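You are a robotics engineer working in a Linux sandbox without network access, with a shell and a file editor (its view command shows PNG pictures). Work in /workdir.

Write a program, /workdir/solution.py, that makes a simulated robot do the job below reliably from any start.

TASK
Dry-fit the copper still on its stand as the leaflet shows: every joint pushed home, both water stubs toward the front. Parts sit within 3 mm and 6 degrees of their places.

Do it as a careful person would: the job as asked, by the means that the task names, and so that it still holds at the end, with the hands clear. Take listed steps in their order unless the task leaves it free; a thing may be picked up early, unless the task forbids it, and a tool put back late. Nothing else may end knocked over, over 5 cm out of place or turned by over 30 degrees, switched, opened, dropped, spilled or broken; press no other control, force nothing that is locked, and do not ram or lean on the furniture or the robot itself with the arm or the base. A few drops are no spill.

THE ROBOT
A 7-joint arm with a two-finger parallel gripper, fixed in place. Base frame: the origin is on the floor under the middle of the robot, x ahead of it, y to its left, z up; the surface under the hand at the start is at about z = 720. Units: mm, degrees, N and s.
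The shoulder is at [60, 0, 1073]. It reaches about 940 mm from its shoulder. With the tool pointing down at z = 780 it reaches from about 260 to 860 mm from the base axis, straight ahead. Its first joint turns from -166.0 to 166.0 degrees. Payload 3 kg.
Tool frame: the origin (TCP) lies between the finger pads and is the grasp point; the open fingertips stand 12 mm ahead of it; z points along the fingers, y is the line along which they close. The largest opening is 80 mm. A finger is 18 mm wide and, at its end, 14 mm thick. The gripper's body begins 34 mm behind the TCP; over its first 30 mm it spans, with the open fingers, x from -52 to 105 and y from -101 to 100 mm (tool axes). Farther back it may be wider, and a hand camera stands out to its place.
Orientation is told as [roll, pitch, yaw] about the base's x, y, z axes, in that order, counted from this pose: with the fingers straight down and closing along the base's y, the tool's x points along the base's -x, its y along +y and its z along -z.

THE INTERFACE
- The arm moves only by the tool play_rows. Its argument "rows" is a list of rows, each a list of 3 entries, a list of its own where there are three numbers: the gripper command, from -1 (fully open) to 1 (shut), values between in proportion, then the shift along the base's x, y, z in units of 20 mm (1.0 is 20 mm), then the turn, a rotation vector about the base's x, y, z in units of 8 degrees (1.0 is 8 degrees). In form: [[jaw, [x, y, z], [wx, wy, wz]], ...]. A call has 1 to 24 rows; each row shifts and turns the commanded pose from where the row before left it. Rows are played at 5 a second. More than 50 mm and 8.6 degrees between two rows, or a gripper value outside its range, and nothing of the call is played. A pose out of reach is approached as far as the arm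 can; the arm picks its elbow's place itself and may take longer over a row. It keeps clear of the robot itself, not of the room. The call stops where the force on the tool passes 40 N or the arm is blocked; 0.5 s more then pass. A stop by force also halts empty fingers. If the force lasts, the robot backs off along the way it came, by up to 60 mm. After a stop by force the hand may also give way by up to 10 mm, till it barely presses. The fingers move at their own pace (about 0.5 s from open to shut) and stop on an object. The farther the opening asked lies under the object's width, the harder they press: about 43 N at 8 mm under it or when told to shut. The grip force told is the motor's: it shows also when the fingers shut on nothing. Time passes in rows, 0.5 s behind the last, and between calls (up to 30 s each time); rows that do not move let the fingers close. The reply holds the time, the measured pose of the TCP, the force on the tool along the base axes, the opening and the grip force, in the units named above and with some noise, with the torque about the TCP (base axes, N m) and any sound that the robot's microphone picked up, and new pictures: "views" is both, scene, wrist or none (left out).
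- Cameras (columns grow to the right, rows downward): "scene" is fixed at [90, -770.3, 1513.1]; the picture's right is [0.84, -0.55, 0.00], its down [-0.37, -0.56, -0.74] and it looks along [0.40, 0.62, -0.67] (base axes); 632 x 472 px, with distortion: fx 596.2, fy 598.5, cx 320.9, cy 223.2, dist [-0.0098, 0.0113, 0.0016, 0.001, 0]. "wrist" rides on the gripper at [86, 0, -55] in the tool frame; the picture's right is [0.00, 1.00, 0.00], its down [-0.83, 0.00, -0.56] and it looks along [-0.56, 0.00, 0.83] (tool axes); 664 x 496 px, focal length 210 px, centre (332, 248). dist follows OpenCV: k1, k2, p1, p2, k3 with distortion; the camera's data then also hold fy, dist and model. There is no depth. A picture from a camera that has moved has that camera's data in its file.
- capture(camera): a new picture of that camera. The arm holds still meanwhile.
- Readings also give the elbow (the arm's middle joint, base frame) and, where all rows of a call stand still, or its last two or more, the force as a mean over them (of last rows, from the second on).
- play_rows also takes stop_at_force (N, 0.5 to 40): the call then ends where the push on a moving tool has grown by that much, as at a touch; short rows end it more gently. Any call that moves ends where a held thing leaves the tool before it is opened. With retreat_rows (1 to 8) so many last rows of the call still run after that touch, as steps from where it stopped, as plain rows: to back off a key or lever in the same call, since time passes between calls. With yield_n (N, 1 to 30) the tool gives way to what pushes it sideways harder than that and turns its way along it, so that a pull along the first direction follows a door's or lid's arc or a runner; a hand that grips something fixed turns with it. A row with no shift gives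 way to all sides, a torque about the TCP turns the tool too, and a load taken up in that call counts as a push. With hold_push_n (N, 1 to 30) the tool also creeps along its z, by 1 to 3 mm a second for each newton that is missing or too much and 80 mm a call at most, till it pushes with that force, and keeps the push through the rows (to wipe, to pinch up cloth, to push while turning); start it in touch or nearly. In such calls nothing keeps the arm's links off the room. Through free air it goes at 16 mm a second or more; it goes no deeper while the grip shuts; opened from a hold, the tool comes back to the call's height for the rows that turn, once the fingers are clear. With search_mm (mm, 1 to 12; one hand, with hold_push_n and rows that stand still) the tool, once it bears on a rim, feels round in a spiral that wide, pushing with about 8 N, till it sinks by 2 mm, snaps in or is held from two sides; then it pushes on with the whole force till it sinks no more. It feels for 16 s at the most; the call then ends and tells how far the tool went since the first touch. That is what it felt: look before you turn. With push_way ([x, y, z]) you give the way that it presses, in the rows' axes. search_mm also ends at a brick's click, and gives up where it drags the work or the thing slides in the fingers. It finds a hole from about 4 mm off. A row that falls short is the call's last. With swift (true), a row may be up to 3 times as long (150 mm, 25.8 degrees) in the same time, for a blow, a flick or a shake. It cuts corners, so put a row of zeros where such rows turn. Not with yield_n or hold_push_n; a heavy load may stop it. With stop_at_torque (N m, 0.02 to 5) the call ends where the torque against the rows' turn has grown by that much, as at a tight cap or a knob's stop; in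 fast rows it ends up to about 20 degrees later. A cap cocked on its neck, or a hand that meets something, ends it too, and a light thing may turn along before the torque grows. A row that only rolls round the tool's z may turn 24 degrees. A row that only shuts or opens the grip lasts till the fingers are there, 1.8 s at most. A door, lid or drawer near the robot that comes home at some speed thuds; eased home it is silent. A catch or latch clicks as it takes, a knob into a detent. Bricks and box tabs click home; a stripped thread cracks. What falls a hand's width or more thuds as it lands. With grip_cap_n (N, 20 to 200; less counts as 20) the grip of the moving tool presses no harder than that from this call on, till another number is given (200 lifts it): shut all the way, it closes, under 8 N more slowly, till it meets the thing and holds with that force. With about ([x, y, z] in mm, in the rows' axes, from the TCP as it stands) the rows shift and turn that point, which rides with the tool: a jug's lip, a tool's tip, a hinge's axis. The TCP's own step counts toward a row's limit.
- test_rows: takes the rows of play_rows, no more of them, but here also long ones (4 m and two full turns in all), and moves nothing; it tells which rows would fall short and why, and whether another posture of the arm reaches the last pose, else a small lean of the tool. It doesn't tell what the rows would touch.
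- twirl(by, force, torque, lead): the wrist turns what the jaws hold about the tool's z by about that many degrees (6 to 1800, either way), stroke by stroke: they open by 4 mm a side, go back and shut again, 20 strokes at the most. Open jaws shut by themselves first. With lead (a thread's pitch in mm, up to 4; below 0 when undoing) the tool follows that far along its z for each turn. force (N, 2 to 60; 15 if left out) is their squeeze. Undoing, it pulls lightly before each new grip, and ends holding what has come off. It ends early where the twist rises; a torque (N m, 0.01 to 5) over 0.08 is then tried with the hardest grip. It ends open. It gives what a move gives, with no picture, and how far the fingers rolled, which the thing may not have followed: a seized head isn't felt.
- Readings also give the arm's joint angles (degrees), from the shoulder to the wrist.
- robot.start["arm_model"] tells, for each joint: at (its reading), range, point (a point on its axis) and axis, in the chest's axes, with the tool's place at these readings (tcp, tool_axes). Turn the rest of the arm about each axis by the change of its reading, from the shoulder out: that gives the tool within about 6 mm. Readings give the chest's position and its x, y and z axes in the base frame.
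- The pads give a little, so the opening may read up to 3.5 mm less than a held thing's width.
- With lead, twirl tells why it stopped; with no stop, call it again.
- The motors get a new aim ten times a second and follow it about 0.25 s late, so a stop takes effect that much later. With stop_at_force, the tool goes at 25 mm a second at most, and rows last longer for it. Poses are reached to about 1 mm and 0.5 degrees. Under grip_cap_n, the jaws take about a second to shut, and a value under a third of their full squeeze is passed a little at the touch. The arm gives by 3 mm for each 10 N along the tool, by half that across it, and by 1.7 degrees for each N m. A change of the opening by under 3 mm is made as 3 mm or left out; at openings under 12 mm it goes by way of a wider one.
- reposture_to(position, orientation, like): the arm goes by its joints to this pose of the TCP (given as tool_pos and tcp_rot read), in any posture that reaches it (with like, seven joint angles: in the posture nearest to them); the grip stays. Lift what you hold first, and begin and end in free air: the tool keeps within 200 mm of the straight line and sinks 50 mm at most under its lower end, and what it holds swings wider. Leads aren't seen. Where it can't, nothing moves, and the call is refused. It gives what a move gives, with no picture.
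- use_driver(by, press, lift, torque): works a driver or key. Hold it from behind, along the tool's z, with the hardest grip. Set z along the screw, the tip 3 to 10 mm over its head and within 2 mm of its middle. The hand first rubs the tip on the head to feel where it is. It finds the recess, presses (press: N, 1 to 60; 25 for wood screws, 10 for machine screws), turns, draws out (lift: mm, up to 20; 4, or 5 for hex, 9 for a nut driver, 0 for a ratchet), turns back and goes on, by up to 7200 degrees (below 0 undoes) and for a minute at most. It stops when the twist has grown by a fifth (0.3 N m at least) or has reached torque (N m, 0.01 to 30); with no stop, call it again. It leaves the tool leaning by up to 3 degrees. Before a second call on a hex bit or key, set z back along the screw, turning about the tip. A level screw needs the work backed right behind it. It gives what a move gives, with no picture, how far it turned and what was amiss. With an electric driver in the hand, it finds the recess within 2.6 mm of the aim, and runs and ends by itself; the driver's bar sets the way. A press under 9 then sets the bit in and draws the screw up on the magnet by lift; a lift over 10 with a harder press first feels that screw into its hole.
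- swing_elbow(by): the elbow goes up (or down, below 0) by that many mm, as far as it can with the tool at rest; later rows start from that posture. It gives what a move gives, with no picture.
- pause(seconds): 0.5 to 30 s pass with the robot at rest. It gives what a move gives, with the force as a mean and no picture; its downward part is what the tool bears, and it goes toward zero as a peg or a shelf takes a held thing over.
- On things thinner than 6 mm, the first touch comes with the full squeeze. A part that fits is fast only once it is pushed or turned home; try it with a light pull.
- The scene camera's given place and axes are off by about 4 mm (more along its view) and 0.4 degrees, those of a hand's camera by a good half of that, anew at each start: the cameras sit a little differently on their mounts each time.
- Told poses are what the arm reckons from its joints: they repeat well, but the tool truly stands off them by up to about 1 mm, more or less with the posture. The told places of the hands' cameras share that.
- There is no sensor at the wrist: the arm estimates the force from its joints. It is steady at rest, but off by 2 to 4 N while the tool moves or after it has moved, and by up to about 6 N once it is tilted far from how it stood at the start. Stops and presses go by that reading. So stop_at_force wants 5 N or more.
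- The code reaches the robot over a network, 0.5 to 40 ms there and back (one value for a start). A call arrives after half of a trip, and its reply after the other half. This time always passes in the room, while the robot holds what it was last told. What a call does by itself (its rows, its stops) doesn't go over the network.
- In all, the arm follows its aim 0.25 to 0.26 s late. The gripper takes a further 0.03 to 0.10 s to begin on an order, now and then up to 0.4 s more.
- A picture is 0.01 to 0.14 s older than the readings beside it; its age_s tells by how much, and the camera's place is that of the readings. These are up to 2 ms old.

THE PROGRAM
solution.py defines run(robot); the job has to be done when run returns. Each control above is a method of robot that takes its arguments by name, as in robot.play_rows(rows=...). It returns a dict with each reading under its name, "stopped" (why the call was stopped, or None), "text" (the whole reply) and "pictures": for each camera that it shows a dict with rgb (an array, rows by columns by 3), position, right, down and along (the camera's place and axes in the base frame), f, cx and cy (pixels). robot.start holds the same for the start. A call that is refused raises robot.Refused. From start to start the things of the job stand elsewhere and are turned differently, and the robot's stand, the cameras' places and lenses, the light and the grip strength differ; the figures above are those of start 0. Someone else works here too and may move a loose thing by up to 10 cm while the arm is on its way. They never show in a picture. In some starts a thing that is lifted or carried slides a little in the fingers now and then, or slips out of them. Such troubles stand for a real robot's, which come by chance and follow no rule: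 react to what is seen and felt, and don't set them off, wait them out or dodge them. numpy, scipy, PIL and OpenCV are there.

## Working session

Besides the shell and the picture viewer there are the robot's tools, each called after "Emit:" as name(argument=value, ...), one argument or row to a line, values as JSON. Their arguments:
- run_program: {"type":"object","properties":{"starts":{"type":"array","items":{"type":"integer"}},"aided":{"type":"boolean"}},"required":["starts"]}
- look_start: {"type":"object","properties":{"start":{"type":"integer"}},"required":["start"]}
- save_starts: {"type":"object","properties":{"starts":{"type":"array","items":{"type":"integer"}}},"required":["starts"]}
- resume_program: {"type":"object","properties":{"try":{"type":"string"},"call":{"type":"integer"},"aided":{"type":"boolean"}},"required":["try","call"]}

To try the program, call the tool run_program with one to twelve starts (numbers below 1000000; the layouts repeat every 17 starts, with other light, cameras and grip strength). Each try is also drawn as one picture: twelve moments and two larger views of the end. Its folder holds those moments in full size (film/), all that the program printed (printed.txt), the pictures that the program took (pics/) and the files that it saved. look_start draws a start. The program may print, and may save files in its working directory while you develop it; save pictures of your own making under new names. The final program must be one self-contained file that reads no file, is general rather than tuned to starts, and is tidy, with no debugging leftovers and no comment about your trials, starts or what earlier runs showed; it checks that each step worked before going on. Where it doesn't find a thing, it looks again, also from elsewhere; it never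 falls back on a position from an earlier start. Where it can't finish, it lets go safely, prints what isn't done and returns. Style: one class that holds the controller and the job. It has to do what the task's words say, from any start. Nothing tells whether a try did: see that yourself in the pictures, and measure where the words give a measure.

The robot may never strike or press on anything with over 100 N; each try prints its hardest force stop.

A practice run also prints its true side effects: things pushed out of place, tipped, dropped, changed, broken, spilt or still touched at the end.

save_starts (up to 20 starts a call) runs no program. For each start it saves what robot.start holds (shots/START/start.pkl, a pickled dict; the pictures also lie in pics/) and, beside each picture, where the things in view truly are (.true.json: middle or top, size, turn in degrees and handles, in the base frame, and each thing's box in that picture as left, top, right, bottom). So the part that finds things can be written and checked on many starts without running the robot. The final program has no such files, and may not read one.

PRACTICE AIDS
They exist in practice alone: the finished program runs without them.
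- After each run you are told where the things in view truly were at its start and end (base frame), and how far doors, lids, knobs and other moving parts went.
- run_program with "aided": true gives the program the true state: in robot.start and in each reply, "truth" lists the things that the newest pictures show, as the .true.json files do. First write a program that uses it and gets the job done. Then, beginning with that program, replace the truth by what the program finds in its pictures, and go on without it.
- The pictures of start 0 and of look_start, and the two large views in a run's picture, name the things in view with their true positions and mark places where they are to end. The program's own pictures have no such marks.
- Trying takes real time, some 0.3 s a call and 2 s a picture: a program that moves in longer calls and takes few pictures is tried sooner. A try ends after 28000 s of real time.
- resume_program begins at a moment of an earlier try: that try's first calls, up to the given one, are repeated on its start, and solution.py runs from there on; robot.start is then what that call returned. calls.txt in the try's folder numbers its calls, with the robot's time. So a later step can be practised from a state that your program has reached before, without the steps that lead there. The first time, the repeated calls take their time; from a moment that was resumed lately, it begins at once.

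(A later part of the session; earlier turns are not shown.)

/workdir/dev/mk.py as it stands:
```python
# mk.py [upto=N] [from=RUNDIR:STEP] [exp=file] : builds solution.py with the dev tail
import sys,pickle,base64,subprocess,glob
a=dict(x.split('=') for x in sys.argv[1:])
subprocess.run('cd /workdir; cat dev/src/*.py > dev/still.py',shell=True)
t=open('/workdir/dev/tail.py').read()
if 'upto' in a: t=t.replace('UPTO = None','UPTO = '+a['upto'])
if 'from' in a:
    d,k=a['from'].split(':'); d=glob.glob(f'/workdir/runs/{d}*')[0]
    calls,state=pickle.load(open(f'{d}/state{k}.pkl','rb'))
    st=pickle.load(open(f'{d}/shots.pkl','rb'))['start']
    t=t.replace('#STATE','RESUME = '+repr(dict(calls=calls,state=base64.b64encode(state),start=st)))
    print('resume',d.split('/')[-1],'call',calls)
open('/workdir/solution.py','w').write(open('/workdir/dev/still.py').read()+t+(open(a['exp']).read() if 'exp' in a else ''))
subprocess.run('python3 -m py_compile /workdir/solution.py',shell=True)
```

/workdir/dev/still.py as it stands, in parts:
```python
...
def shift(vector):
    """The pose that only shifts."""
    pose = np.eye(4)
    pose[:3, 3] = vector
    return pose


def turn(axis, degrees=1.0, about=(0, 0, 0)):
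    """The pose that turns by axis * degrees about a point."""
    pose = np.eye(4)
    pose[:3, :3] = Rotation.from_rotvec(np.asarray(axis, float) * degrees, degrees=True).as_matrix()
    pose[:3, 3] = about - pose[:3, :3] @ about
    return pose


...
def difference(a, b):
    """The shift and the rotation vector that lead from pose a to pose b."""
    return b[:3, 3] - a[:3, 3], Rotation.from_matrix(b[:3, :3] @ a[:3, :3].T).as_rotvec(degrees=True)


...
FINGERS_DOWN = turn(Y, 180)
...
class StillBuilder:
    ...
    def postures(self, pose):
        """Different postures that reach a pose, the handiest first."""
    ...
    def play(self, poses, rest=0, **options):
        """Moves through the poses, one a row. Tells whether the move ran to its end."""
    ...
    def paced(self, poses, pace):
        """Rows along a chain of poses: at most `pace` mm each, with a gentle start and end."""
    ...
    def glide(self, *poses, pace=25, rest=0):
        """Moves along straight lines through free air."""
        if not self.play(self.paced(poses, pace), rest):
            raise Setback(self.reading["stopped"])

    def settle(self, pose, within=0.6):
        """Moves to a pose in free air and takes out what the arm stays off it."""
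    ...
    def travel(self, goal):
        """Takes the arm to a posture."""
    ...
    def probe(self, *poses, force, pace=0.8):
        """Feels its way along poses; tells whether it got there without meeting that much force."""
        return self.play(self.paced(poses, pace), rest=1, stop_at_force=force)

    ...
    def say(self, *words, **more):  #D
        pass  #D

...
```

View /tmp/a.png

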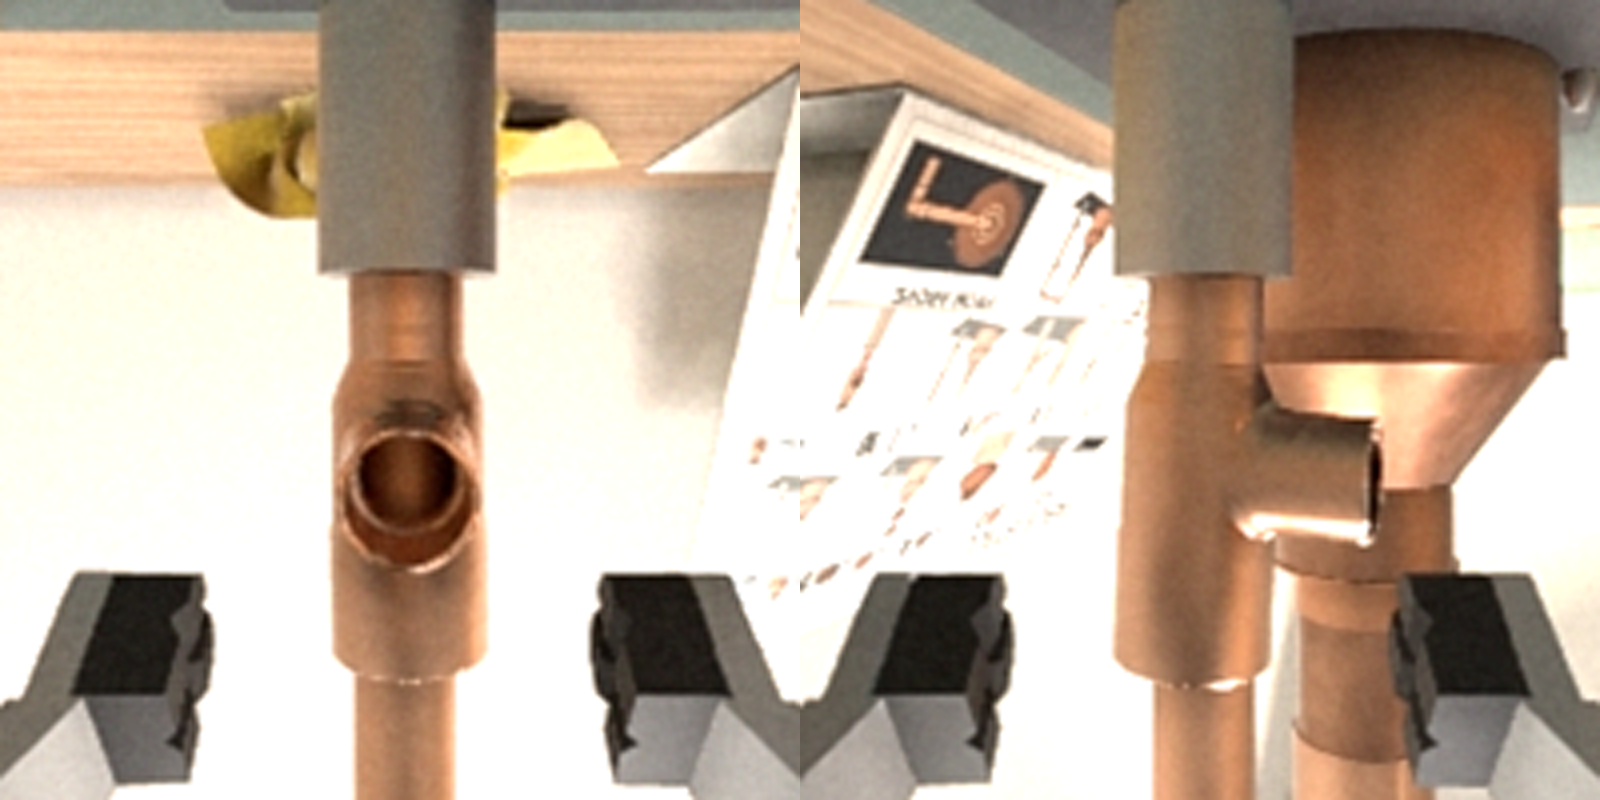

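```bash
cd /workdir; for s in 0 4; do echo == $s; grep -A70 'slid 22' runs/012_start$s/log.txt | sed 's/  */ /g' | awk '/enter/{sub(/.*enter 19/,""); printf "%s;", $0; next} {print}' ; echo; done; grep -h slid\ [0-9] runs/012_start0/log.txt | grep -v held | cut -c1-80
```

```text
== 0
[425 624s 959r v79] slid 22 24.42 F [ 0. -2. 3.]
 [0. 0.] 18.91 [0.1 1.83] F [ 1. -2. 9.]; [-0.5 0.87] 18.70 [-0.39 2.53] F [-1. -3. 9.]; [-0.5 -0.87] 18.92 [-0.4 0.73] F [ 1. -2. 8.]; [0.5 0.87] 18.81 [0.8 1.93] F [ 0. -2. 6.]; [ 0.5 -0.87] 18.93 [0.5 0.43] F [-0. -2. 6.]; [-1. 0.] 18.92 [-0.2 1.33] F [ 0. -1. 6.]; [1. 0.] 18.92 [1.7 1.32] F [-1. -3. 6.]; [0. 1.73] 18.91 [0.61 2.33] F [ 0. -2. 6.]; [ 0. -1.73] 18.64 [ 0.4 -1.07] F [-0. -3. 2.]; [-1.5 0.87] 19.12 [-0.8 1.24] F [-1. -2. 4.]; [-1.5 -0.87] 19.03 [-1. -0.06] F [ 1. -2. 3.]; [1.5 0.87] 19.62 [2.1 1.73] F [-0. -2. 3.]; [ 1.5 -0.87] 19.44 [1.8 0.13] F [-0. -2. 1.]; [-1. 1.73] 19.10 [-0.59 2.33] F [-0. -4. 3.]; [-1. -1.73] 19.84 [-0.61 -1.26] F [ 0. -3. 3.]; [1. 1.73] 19.72 [2. 2.13] F [ 1. -2. 3.]; [ 1. -1.73] 19.75 [ 1.19 -1.06] F [ 0. -3. 3.]; [-2. 0.] 19.72 [-1.2 0.44] F [ 1. -1. 3.]; [2. 0.] 20.84 [2.49 0.34] F [ 1. -2. 3.]; [-0.5 2.6] 20.70 [-0.1 2.85] F [ 1. -2. 2.]; [0.5 2.6] 20.61 [1.4 2.74] F [-1. -3. 3.]; [-0.5 -2.6] 20.55 [ 0.39 -1.55] F [ 1. -3. 3.]; [ 0.5 -2.6] 21.15 [ 0.89 -1.45] F [ 1. -3. 2.]; [-2. 1.73] 21.71 [-1. 2.06] F [-0. -2. 3.]; [-2. -1.73] 21.44 [-1.01 -1.34] F [ 1. -3. 2.]; [2. 1.73] 21.82 [2.49 1.95] F [-1. -2. 2.]; [ 2. -1.73] 22.55 [ 2.48 -0.94] F [ 2. -4. 4.]; [-2.5 0.87] 22.22 [-1.21 0.87] F [ 0. -2. 4.]; [-2.5 -0.87] 22.23 [-1.21 -0.53] F [-1. -2. 3.]; [2.5 0.87] 22.73 [2.49 0.96] F [ 0. -3. 4.]; [ 2.5 -0.87] 23.15 [ 2.38 -0.63] F [ 0. -3. 3.]; [-1.5 2.6] 23.10 [-0.71 2.38] F [ 1. -2. 3.]; [-1.5 -2.6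] 22.65 [-0.62 -1.93] F [-0. -1. 3.]; [1.5 2.6] 23.32 [2.19 2.17] F [ 1. -2. 2.]; [ 1.5 -2.6] 23.66 [ 2.08 -2.03] F [ 1. -4. 2.]; [-3. 0.] 23.93 [-1.72 -0.01] F [ 1. -2. 3.]; [3. 0.] 24.04 [ 2.88 -0.02] F [ 1. -4. 1.]; [0. 3.46] 23.90 [1.09 3.18] F [-0. -3. 2.]; [ 0. -3.46] 24.17 [ 1.27 -2.92] F [ 3. -3. 2.]; [-3. 1.73] 24.31 [-2.02 1.4 ] F [-1. -3. 2.]; [-3. -1.73] 25.14 [-1.83 -1.4 ] F [ 1. -2. 3.]; [3. 1.73] 25.03 [3.38 0.79] F [ 1. -4. 2.]; [ 3. -1.73] 24.76 [ 2.77 -1.62] F [ 1. -2. 1.]; [-1. 3.46] 25.80 [0.08 2.6 ] F [ 0. -2. 1.]; [1. 3.46] 25.91 [1.98 2.4 ] F [ 0. -3. 3.]; [-1. -3.46] 25.87 [-0.04 -3.39] F [ 4. -1. 4.]; [ 1. -3.46] 25.77 [ 1.67 -3. ] F [ 0. -3. 4.]; [-2.5 2.6] 25.81 [-1.12 1.61] F [ 1. -4. 2.]; [-2.5 -2.6] 26.56 [-0.94 -2.58] F [ 4. -3. 2.]; [2.5 2.6] 27.02 [2.48 1.51] F [ 1. -4. 2.]; [ 2.5 -2.6] 27.07 [ 3.06 -2.59] F [ 2. -4. 3.]; [-3.5 0.87] 26.53 [-1.93 -0.18] F [ 1. -2. 3.]; [-3.5 -0.87] 27.74 [-1.94 -1.57] F [ 1. -2. 2.]; [3.5 0.87] 27.34 [ 3.37 -0.09] F [-0. -2. 2.]; [ 3.5 -0.87] 27.26 [ 3.77 -1.29] F [ 2. -6. 3.]; [-2. 3.46] 27.51 [-0.92 2.13] F [-1. -2. 3.]; [-2. -3.46] 27.66 [-0.94 -3.17] F [ 4. -1. 3.]; [2. 3.46] 28.52 [2.27 1.83] F [-0. -3. 4.]; [ 2. -3.46] 29.08 [ 1.85 -3.47] F [ 4. -5. 3.]; [-4. 0.] 28.94 [-2.44 -1.15] F [ 0. -3. 1.]; [4. 0.] 28.46 [ 3.76 -0.98] F [ 0. -4. 1.];[546 808s 1415r v79] SETBACK the jacket did not find its joint F [ 0. -4. 1.]

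== 4
[438 691s 1081r v79] slid 22 23.83 F [-0. 2. 0.]
 [0. 0.] 19.03 [-0.13 1.57] F [0. 3. 5.]; [-0.5 0.87] 19.02 [-0.63 2.27] F [2. 2. 4.]; [-0.5 -0.87] 16.95 [-0.93 -0.16] F [0. 2. 1.]; [0.5 0.87] 18.92 [0.67 1.97] F [0. 3. 6.]; [ 0.5 -0.87] 19.34 [0.67 0.67] F [0. 3. 6.]; [-1. 0.] 18.73 [-1.33 1.46] F [-1. 2. 2.]; [1. 0.] 19.33 [1.07 0.77] F [1. 2. 3.]; [0. 1.73] 19.22 [-0.03 2.37] F [1. 1. 2.]; [ 0. -1.73] 18.26 [ 0.17 -1.14] F [-0. 1. 1.]; [-1.5 0.87] 19.43 [-2.03 1.47] F [0. 1. 2.]; [-1.5 -0.87] 19.45 [-1.43 -0.13] F [-0. 2. 0.]; [1.5 0.87] 19.33 [1.37 0.87] F [-0. 1. 1.]; [ 1.5 -0.87] 19.55 [ 0.97 -0.42] F [-0. 3. 0.]; [-1. 1.73] 19.62 [-0.83 1.67] F [1. 1. 0.]; [-1. -1.73] 19.56 [-0.93 -1.53] F [1. 1. 0.]; [1. 1.73] 20.42 [0.87 1.79] F [-2. 1. 0.]; [ 1. -1.73] 19.96 [ 0.27 -1.42] F [-0. 2. -1.]; [-2. 0.] 20.15 [-1.93 -0.12] F [1. 2. 1.]; [2. 0.] 20.64 [1.57 0.19] F [-0. 3. 1.]; [-0.5 2.6] 21.11 [-0.83 2.69] F [-1. 3. -0.]; [0.5 2.6] 21.41 [0.47 2.7 ] F [1. 2. 1.]; [-0.5 -2.6] 21.17 [-0.53 -1.91] F [2. 2. 0.]; [ 0.5 -2.6] 21.07 [-0.63 -2.11] F [0. 2. 0.]; [-2. 1.73] 21.23 [-2.43 1.39] F [0. 3. 1.]; [-2. -1.73] 21.36 [-1.83 -1.41] F [0. 3. 2.]; [2. 1.73] 21.42 [1.77 1.8 ] F [-1. 2. -1.]; [ 2. -1.73] 22.16 [ 1.17 -1.49] F [-0. 2. -0.]; [-2.5 0.87] 22.74 [-2.53 0.51] F [-0. 2. 1.]; [-2.5 -0.87] 22.36 [-2.53 -0.89] F [ 1. 2. -0.]; [2.5 0.87] 22.23 [1.77 0.61] F [0. 2. 0.]; [ 2.5 -0.87] 22.75 [ 1.97 -0.88] F [-1. 1. 1.]; [-1.5 2.6] 22.92 [-1.83 1.81] F [-1. 1. 1.]; [-1.5 -2.6] 22.88 [-1.72 -2.39] F [2. 3. 0.]; [1.5 2.6] 23.62 [0.47 2.13] F [-1. 2. 1.]; [ 1.5 -2.6] 23.27 [ 0.98 -2.38] F [0. 2. 0.]; [-3. 0.] 23.55 [-3.03 -0.38] F [0. 3. 1.]; [3. 0.] 23.96 [ 2.18 -1.17] F [0. 1. 0.]; [0. 3.46] 24.41 [-0.43 2.73] F [-0. 2. 1.]; [ 0. -3.46] 23.68 [-0.22 -3.18] F [ 2. 2. -0.];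 [-3. 1.73] 24.44 [-2.73 0.43] F [-0. 1. 1.]; [-3. -1.73] 24.07 [-2.62 -2.17] F [2. 5. 1.]; [3. 1.73] 24.74 [2.07 0.54] F [-1. 2. 0.]; [ 3. -1.73] 25.27 [ 1.78 -2.25] F [-1. 2. 2.]; [-1. 3.46] 25.32 [-1.33 2.04] F [-1. 3. 2.]; [1. 3.46] 25.42 [0.27 2.15] F [1. 1. 1.]; [-1. -3.46] 25.49 [-1.22 -3.65] F [3. 3. 1.]; [ 1. -3.46] 26.19 [ 0.18 -4.14] F [ 2. 1. -0.]; [-2.5 2.6] 26.14 [-2.52 0.45] F [-1. 2. 1.]; [-2.5 -2.6] 26.59 [-2.62 -3.14] F [2. 1. 2.]; [2.5 2.6] 26.53 [1.28 0.96] F [-2. 1. 0.]; [ 2.5 -2.6] 26.68 [ 1.38 -3.14] F [0. 2. 0.]; [-3.5 0.87] 26.66 [-3.12 -0.74] F [-1. 2. 0.]; [-3.5 -0.87] 27.17 [-3.22 -2.14] F [1. 3. 1.]; [3.5 0.87] 27.45 [ 2.48 -0.53] F [-1. 1. 0.]; [ 3.5 -0.87] 27.37 [ 2.28 -2.33] F [0. 1. 2.]; [-2. 3.46] 28.13 [-2.02 1.28] F [-0. 2. 0.]; [-2. -3.46] 29.39 [-2.51 -3.81] F [4. 4. 1.]; [2. 3.46] 28.02 [1.18 1.68] F [1. 1. 0.]; [ 2. -3.46] 28.20 [ 1.28 -4.32] F [2. 0. 2.]; [-4. 0.] 29.07 [-3.62 -1.71] F [1. 4. 1.]; [4. 0.] 29.16 [ 2.98 -1.2 ] F [1. 2. 1.];[559 879s 1584r v79] SETBACK the jacket did not find its joint F [1. 2. 1.]

[73 101s 141r v17] slid 2 1.57 F [-1. -0. -3.]
[104 140s 205r v23] slid 2 2.45 F [-1. -0. -1.]
[139 186s 272r v29] slid 2 2.55 F [-1. -1. -0.]
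[172 227s 329r v35] slid 2 2.77 F [ 0. -2.  1.]
[205 270s 394r v41] slid 2 2.34 F [-2. -1.  1.]
[239 318s 467r v47] slid 2 1.36 F [-1. -2.  2.]
[272 360s 538r v53] slid 2 2.95 F [-2. -1.  0.]
[306 403s 607r v59] slid 2 2.44 F [-1. -2. -0.]
[353 505s 779r v67] slid 2 3.91 F [ 2. -2.  1.]
[388 568s 872r v73] slid 3 3.19 F [-1. -1.  3.]
[425 624s 959r v79] slid 22 24.42 F [ 0. -2.  3.]
```

```bash
cd /workdir; cat > /tmp/e1.py <<'E'


def experiment(b):
    pose = b.kit @ shift((200, -100, 330)) @ turn(Z, 90) @ turn(Y, -65) @ FINGERS_DOWN @ turn(Z, 180)
    b.travel(b.postures(pose)[0]); b.settle(pose)
    def e(name): b.say(name, "tool-aim", *difference(b.aim, b.tool), b.joints, b.reading["stopped"])
    e("start")
    rows = b.paced([shift(-200 * Z) @ pose], 5)
    b.play(rows[:24], stop_at_force=10); e("batch1")
    b.play(rows[24:], rest=1, stop_at_force=10); e("batch2")
    b.play([], rest=2); e("rest")
    b.glide(pose, pace=25); e("up")
    b.play([], rest=2); e("rest")
    b.settle(pose); e("settled")
    for i in range(8):
        b.play([shift(2.5 * Z) @ b.aim, shift((i % 2, 0, 0)) @ pose]); e("hop")
        b.probe(shift((i % 2, 0, 0)) @ pose, shift((i % 2, 0, -6.5)) @ pose, force=8, pace=1); e("probe")
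    b.play([], rest=2); e("rest")
    for i in range(6):
        b.play([shift((i % 2, 0, 0)) @ pose], rest=1); e("hop")
        b.glide(shift((i % 2, 0, -6.5)) @ pose, pace=1, rest=1); e("glide")
E
python3 dev/mk.py from=012_start0:8 exp=/tmp/e1.py
```

```text
resume 012_start0 call 314
```

Emit:
resume_program(
  try="012_start0",
  call=314,
)

```text
start 0: the program ran to its end; ended at 481 s after 40 calls; force stops 0; side effects: none; picture: runs/014_start0/film.png
truly, at the start (base frame, mm): riveted copper boiler middle [579.0, 306.0, 774.0], turned 149.0 degrees; vapour cone middle [339.0, 268.0, 761.0], turned 165.0 degrees; still collar middle [565.0, 120.0, 745.0], turned -90.0 degrees; still cap middle [470.0, 120.0, 745.0], turned -90.0 degrees; column tube middle [344.0, -240.0, 772.0], turned -65.0 degrees; column reducer middle [380.0, 120.0, 766.0], turned -90.0 degrees; copper stub middle [491.0, -435.0, 755.0], turned -170.0 degrees; long condenser pipe middle [575.0, -390.0, 869.0], turned -90.0 degrees; jacket tee middle [490.0, -312.0, 761.0], turned -90.0 degrees; water jacket middle [575.0, -465.0, 792.0], turned -90.0 degrees; jacket tee middle [589.0, -544.0, 749.0], turned -28.0 degrees; copper stub middle [400.0, -335.0, 748.0], turned -90.0 degrees; copper stub middle [400.0, -405.0, 748.0], turned -90.0 degrees; swan neck middle [359.0, -20.0, 749.0], turned 75.0 degrees; still stand middle [500.0, -95.0, 772.0], turned -90.0 degrees; still kit board middle [465.0, -95.0, 751.0], turned -90.0 degrees
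truly, at the end (base frame, mm): riveted copper boiler middle [500.0, -40.0, 784.0], turned 149.0 degrees; vapour cone middle [500.0, -40.0, 848.0], turned 106.0 degrees; still collar middle [500.0, -40.0, 878.0], turned -45.0 degrees; still cap middle [500.0, -41.0, 893.0], turned 0.0 degrees; column tube middle [500.0, -41.0, 932.0], turned -110.0 degrees; column reducer middle [500.0, -41.0, 978.0], turned 165.0 degrees; copper stub middle [500.0, -41.0, 1023.0], turned -123.0 degrees; long condenser pipe middle [500.0, -190.0, 909.0], turned -150.0 degrees; jacket tee middle [490.0, -312.0, 761.0], turned -90.0 degrees; water jacket middle [575.0, -465.0, 792.0], turned -90.0 degrees; jacket tee middle [589.0, -544.0, 749.0], turned -28.0 degrees; copper stub middle [400.0, -335.0, 748.0], turned -90.0 degrees; copper stub middle [400.0, -405.0, 748.0], turned -90.0 degrees; swan neck middle [359.0, -20.0, 749.0], turned 75.0 degrees; still stand middle [500.0, -95.0, 772.0], turned -90.0 degrees; still kit board middle [465.0, -95.0, 751.0], turned -90.0 degrees
fitted 8 t 480.9 real 90 pics 0
```

```bash
cd /workdir; cat runs/014*/log.txt | cut -c1-230 | sed 's/  */ /g'
```

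```text
[318 422s 15r v0] start tool-aim [0.08 0.09 0.22] [0.1 0.1 0.12] [-40.4 -24.8 -10.8 156.8 93.3 41.5 53.9] None F [ 3. -3. 1.]
[319 427s 23r v0] batch1 tool-aim [ 0.08 -0.31 -0.31] [0.1 0.1 0.12] [-39.5 -5.6 -14.3 156.1 109.3 49.7 30.2] None F [ 2. -2. 1.]
[320 432s 29r v0] batch2 tool-aim [ 0.28 -0.51 -0.78] [0.1 0.1 0.02] [-40. 10.9 -15. 152.8 117.1 58.6 17.9] None F [ 1. -4. 2.]
[321 432s 30r v0] rest tool-aim [ 0.28 -0.51 -0.58] [0.1 0.1 0.12] [-40. 10.9 -15. 152.8 117.1 58.6 18. ] None F [ 1. -4. 2.]
[322 435s 33r v0] up tool-aim [-0.32 -0.31 -0.68] [0.14 0.1 0.11] [-41.2 -24.6 -10.1 156.8 93.3 41.8 53.8] None F [ 2. -2. 0.]
[323 436s 35r v0] rest tool-aim [-0.22 -0.41 -0.88] [0.1 0.1 0.12] [-41.2 -24.6 -10.2 156.8 93.4 41.9 53.7] None F [ 2. -2. 0.]
[325 438s 38r v0] settled tool-aim [-0.33 -0.82 -0.57] [0.19 0.2 0.14] [-41.2 -24.7 -10.1 156.8 93.3 41.9 53.9] None F [ 2. -1. 1.]
[326 439s 39r v0] hop tool-aim [-0.52 -0.41 -0.68] [0.1 0.1 0.12] [-41.2 -24.6 -10.2 156.8 93.4 41.9 53.7] None F [ 2. -3. 1.]
[327 441s 41r v0] probe tool-aim [-0.32 -0.41 -0.58] [0.14 0.1 0.11] [-41.1 -23.7 -10.4 156.9 94.4 42.1 52.3] None F [ 2. -4. 1.]
[328 442s 42r v0] hop tool-aim [-0.32 -0.81 -0.98] [0.05 0.1 0.03] [-41. -24.4 -10.2 156.6 93.5 41.8 53.6] None F [ 2. -3. 2.]
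[329 444s 45r v0] probe tool-aim [-0.12 -0.51 -0.48] [0.1 0.1 0.02] [-40.9 -23.6 -10.4 156.7 94.5 42. 52.3] None F [ 3. -2. 1.]
[330 445s 46r v0] hop tool-aim [-0.02 0.09 -0.68] [0.05 0.1 0.03] [-41. -24.6 -10.3 156.8 93.5 41.8 53.7] None F [ 2. -2. 1.]
[331 447s 48r v0] probe tool-aim [-0.02 -0.11 -0.08] [0.1 0.1 0.02] [-40.9 -23.8 -10.5 156.9 94.4 42. 52.4] None F [ 2. -2. 2.]
[332 448s 49r v0] hop tool-aim [-0.12 -0.81 -0.08] [0.1 0.1 0.12] [-40.9 -24.5 -10.3 156.6 93.4 41.7 53.8] None F [ 2. -1. 2.]
[333 450s 52r v0] probe tool-aim [-0.02 -0.71 0.02] [0.14 0.1 0.11] [-40.8 -23.6 -10.6 156.7 94.5 41.9 52.4] None F [ 2. -3. 1.]
[334 451s 53r v0] hop tool-aim [-0.32 0.09 -0.58] [0.1 0.1 0.12] [-40.9 -24.7 -10.4 156.8 93.4 41.7 53.7] None F [ 3. -2. 2.]
[335 453s 55r v0] probe tool-aim [-0.22 -0.11 0.42] [0.1 0.1 0.02] [-40.7 -23.9 -10.6 156.9 94.3 41.9 52.5] None F [ 2. -2. 3.]
[336 454s 57r v0] hop tool-aim [-0.32 -0.41 0.02] [0.1 0.1 0.12] [-40.8 -24.6 -10.5 156.6 93.3 41.7 53.8] None F [ 4. -2. 1.]
[337 456s 59r v0] probe tool-aim [-0.22 -0.71 0.42] [0.14 0.1 0.11] [-40.6 -23.7 -10.7 156.7 94.3 41.9 52.5] None F [ 1. -3. 2.]
[338 457s 60r v0] hop tool-aim [-0.52 -0.11 0.32] [0.1 0.1 0.02] [-40.7 -24.8 -10.5 156.8 93.2 41.6 54. ] None F [ 2. -3. 1.]
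[339 459s 63r v0] probe tool-aim [-0.22 -0.11 -0.08] [0.14 0.1 0.11] [-40.6 -23.8 -10.8 156.9 94.3 41.9 52.4] None F [ 2. -3. 1.]
[340 460s 66r v0] hop tool-aim [-0.22 -0.61 0.62] [0.1 0.1 0.12] [-40.6 -24.6 -10.6 156.6 93.2 41.6 54. ] None F [ 2. -2. 0.]
[341 462s 68r v0] probe tool-aim [-0.02 -0.81 0.42] [0.14 0.1 0.11] [-40.5 -23.7 -10.8 156.7 94.3 41.8 52.5] None F [ 1. -3. 0.]
[342 463s 70r v0] rest tool-aim [-0.12 -0.81 0.62] [0.1 0.1 0.02] [-40.5 -23.7 -10.8 156.7 94.3 41.8 52.5] None F [ 1. -3. 0.]
[343 464s 71r v0] hop tool-aim [-0.02 -0.51 0.12] [0.1 0.1 0.12] [-40.6 -24.7 -10.7 156.7 93.2 41.6 53.9] None F [ 2. -2. 2.]
[344 466s 73r v0] glide tool-aim [ 0.18 -0.31 0.82] [0.14 0.1 0.11] [-40.4 -23.9 -10.9 156.8 94.2 41.8 52.6] None F [ 2. -1. -0.]
[345 467s 74r v0] hop tool-aim [-0.02 -1.01 0.52] [0.1 0.1 0.12] [-40.4 -24.5 -10.7 156.5 93.3 41.5 53.9] None F [ 3. -2. 1.]
[346 469s 76r v0] glide tool-aim [ 0.08 -0.91 1.32] [0.14 0.1 0.11] [-40.3 -23.8 -10.9 156.6 94.2 41.7 52.7] None F [ 1. -2. 2.]
[347 470s 77r v0] hop tool-aim [-0.22 -0.01 0.82] [0.1 0.1 0.02] [-40.4 -24.9 -10.8 156.8 93.1 41.5 54. ] None F [ 2. -2. 1.]
[348 472s 79r v0] glide tool-aim [-0.12 -0.01 1.42] [0.1 0.1 0.02] [-40.3 -24.1 -11. 156.8 94. 41.7 52.7] None F [ 2. -1. 1.]
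[349 473s 80r v0] hop tool-aim [-0.02 -0.61 1.72] [0.1 0.1 0.02] [-40.3 -24.8 -10.8 156.6 93. 41.4 54.2] None F [ 2. -2. 0.]
[350 475s 83r v0] glide tool-aim [-0.02 -0.91 1.12] [0.14 0.1 0.11] [-40.2 -23.9 -11.1 156.7 94.1 41.7 52.7] None F [ 2. -3. 2.]
[351 476s 84r v0] hop tool-aim [-0.12 -0.11 1.12] [0.1 0.1 0.02] [-40.3 -24.9 -10.9 156.7 93.1 41.4 54.1] None F [ 1. -0. 1.]
[352 478s 86r v0] glide tool-aim [-0.02 -0.31 2.02] [0.14 0.1 0.11] [-40.2 -24.1 -11.1 156.8 93.9 41.6 52.8] None F [ 2. -5. 2.]
[353 479s 87r v0] hop tool-aim [-0.62 -0.61 1.42] [0.1 0.1 0.02] [-40.2 -24.8 -11. 156.6 93. 41.4 54.1] None F [ 3. -2. 0.]
[354 481s 90r v0] glide tool-aim [-0.52 -0.71 2.02] [0.14 0.1 0.11] [-40.1 -24. -11.2 156.7 94. 41.6 52.8] None F [ 2. -2. 2.]
```

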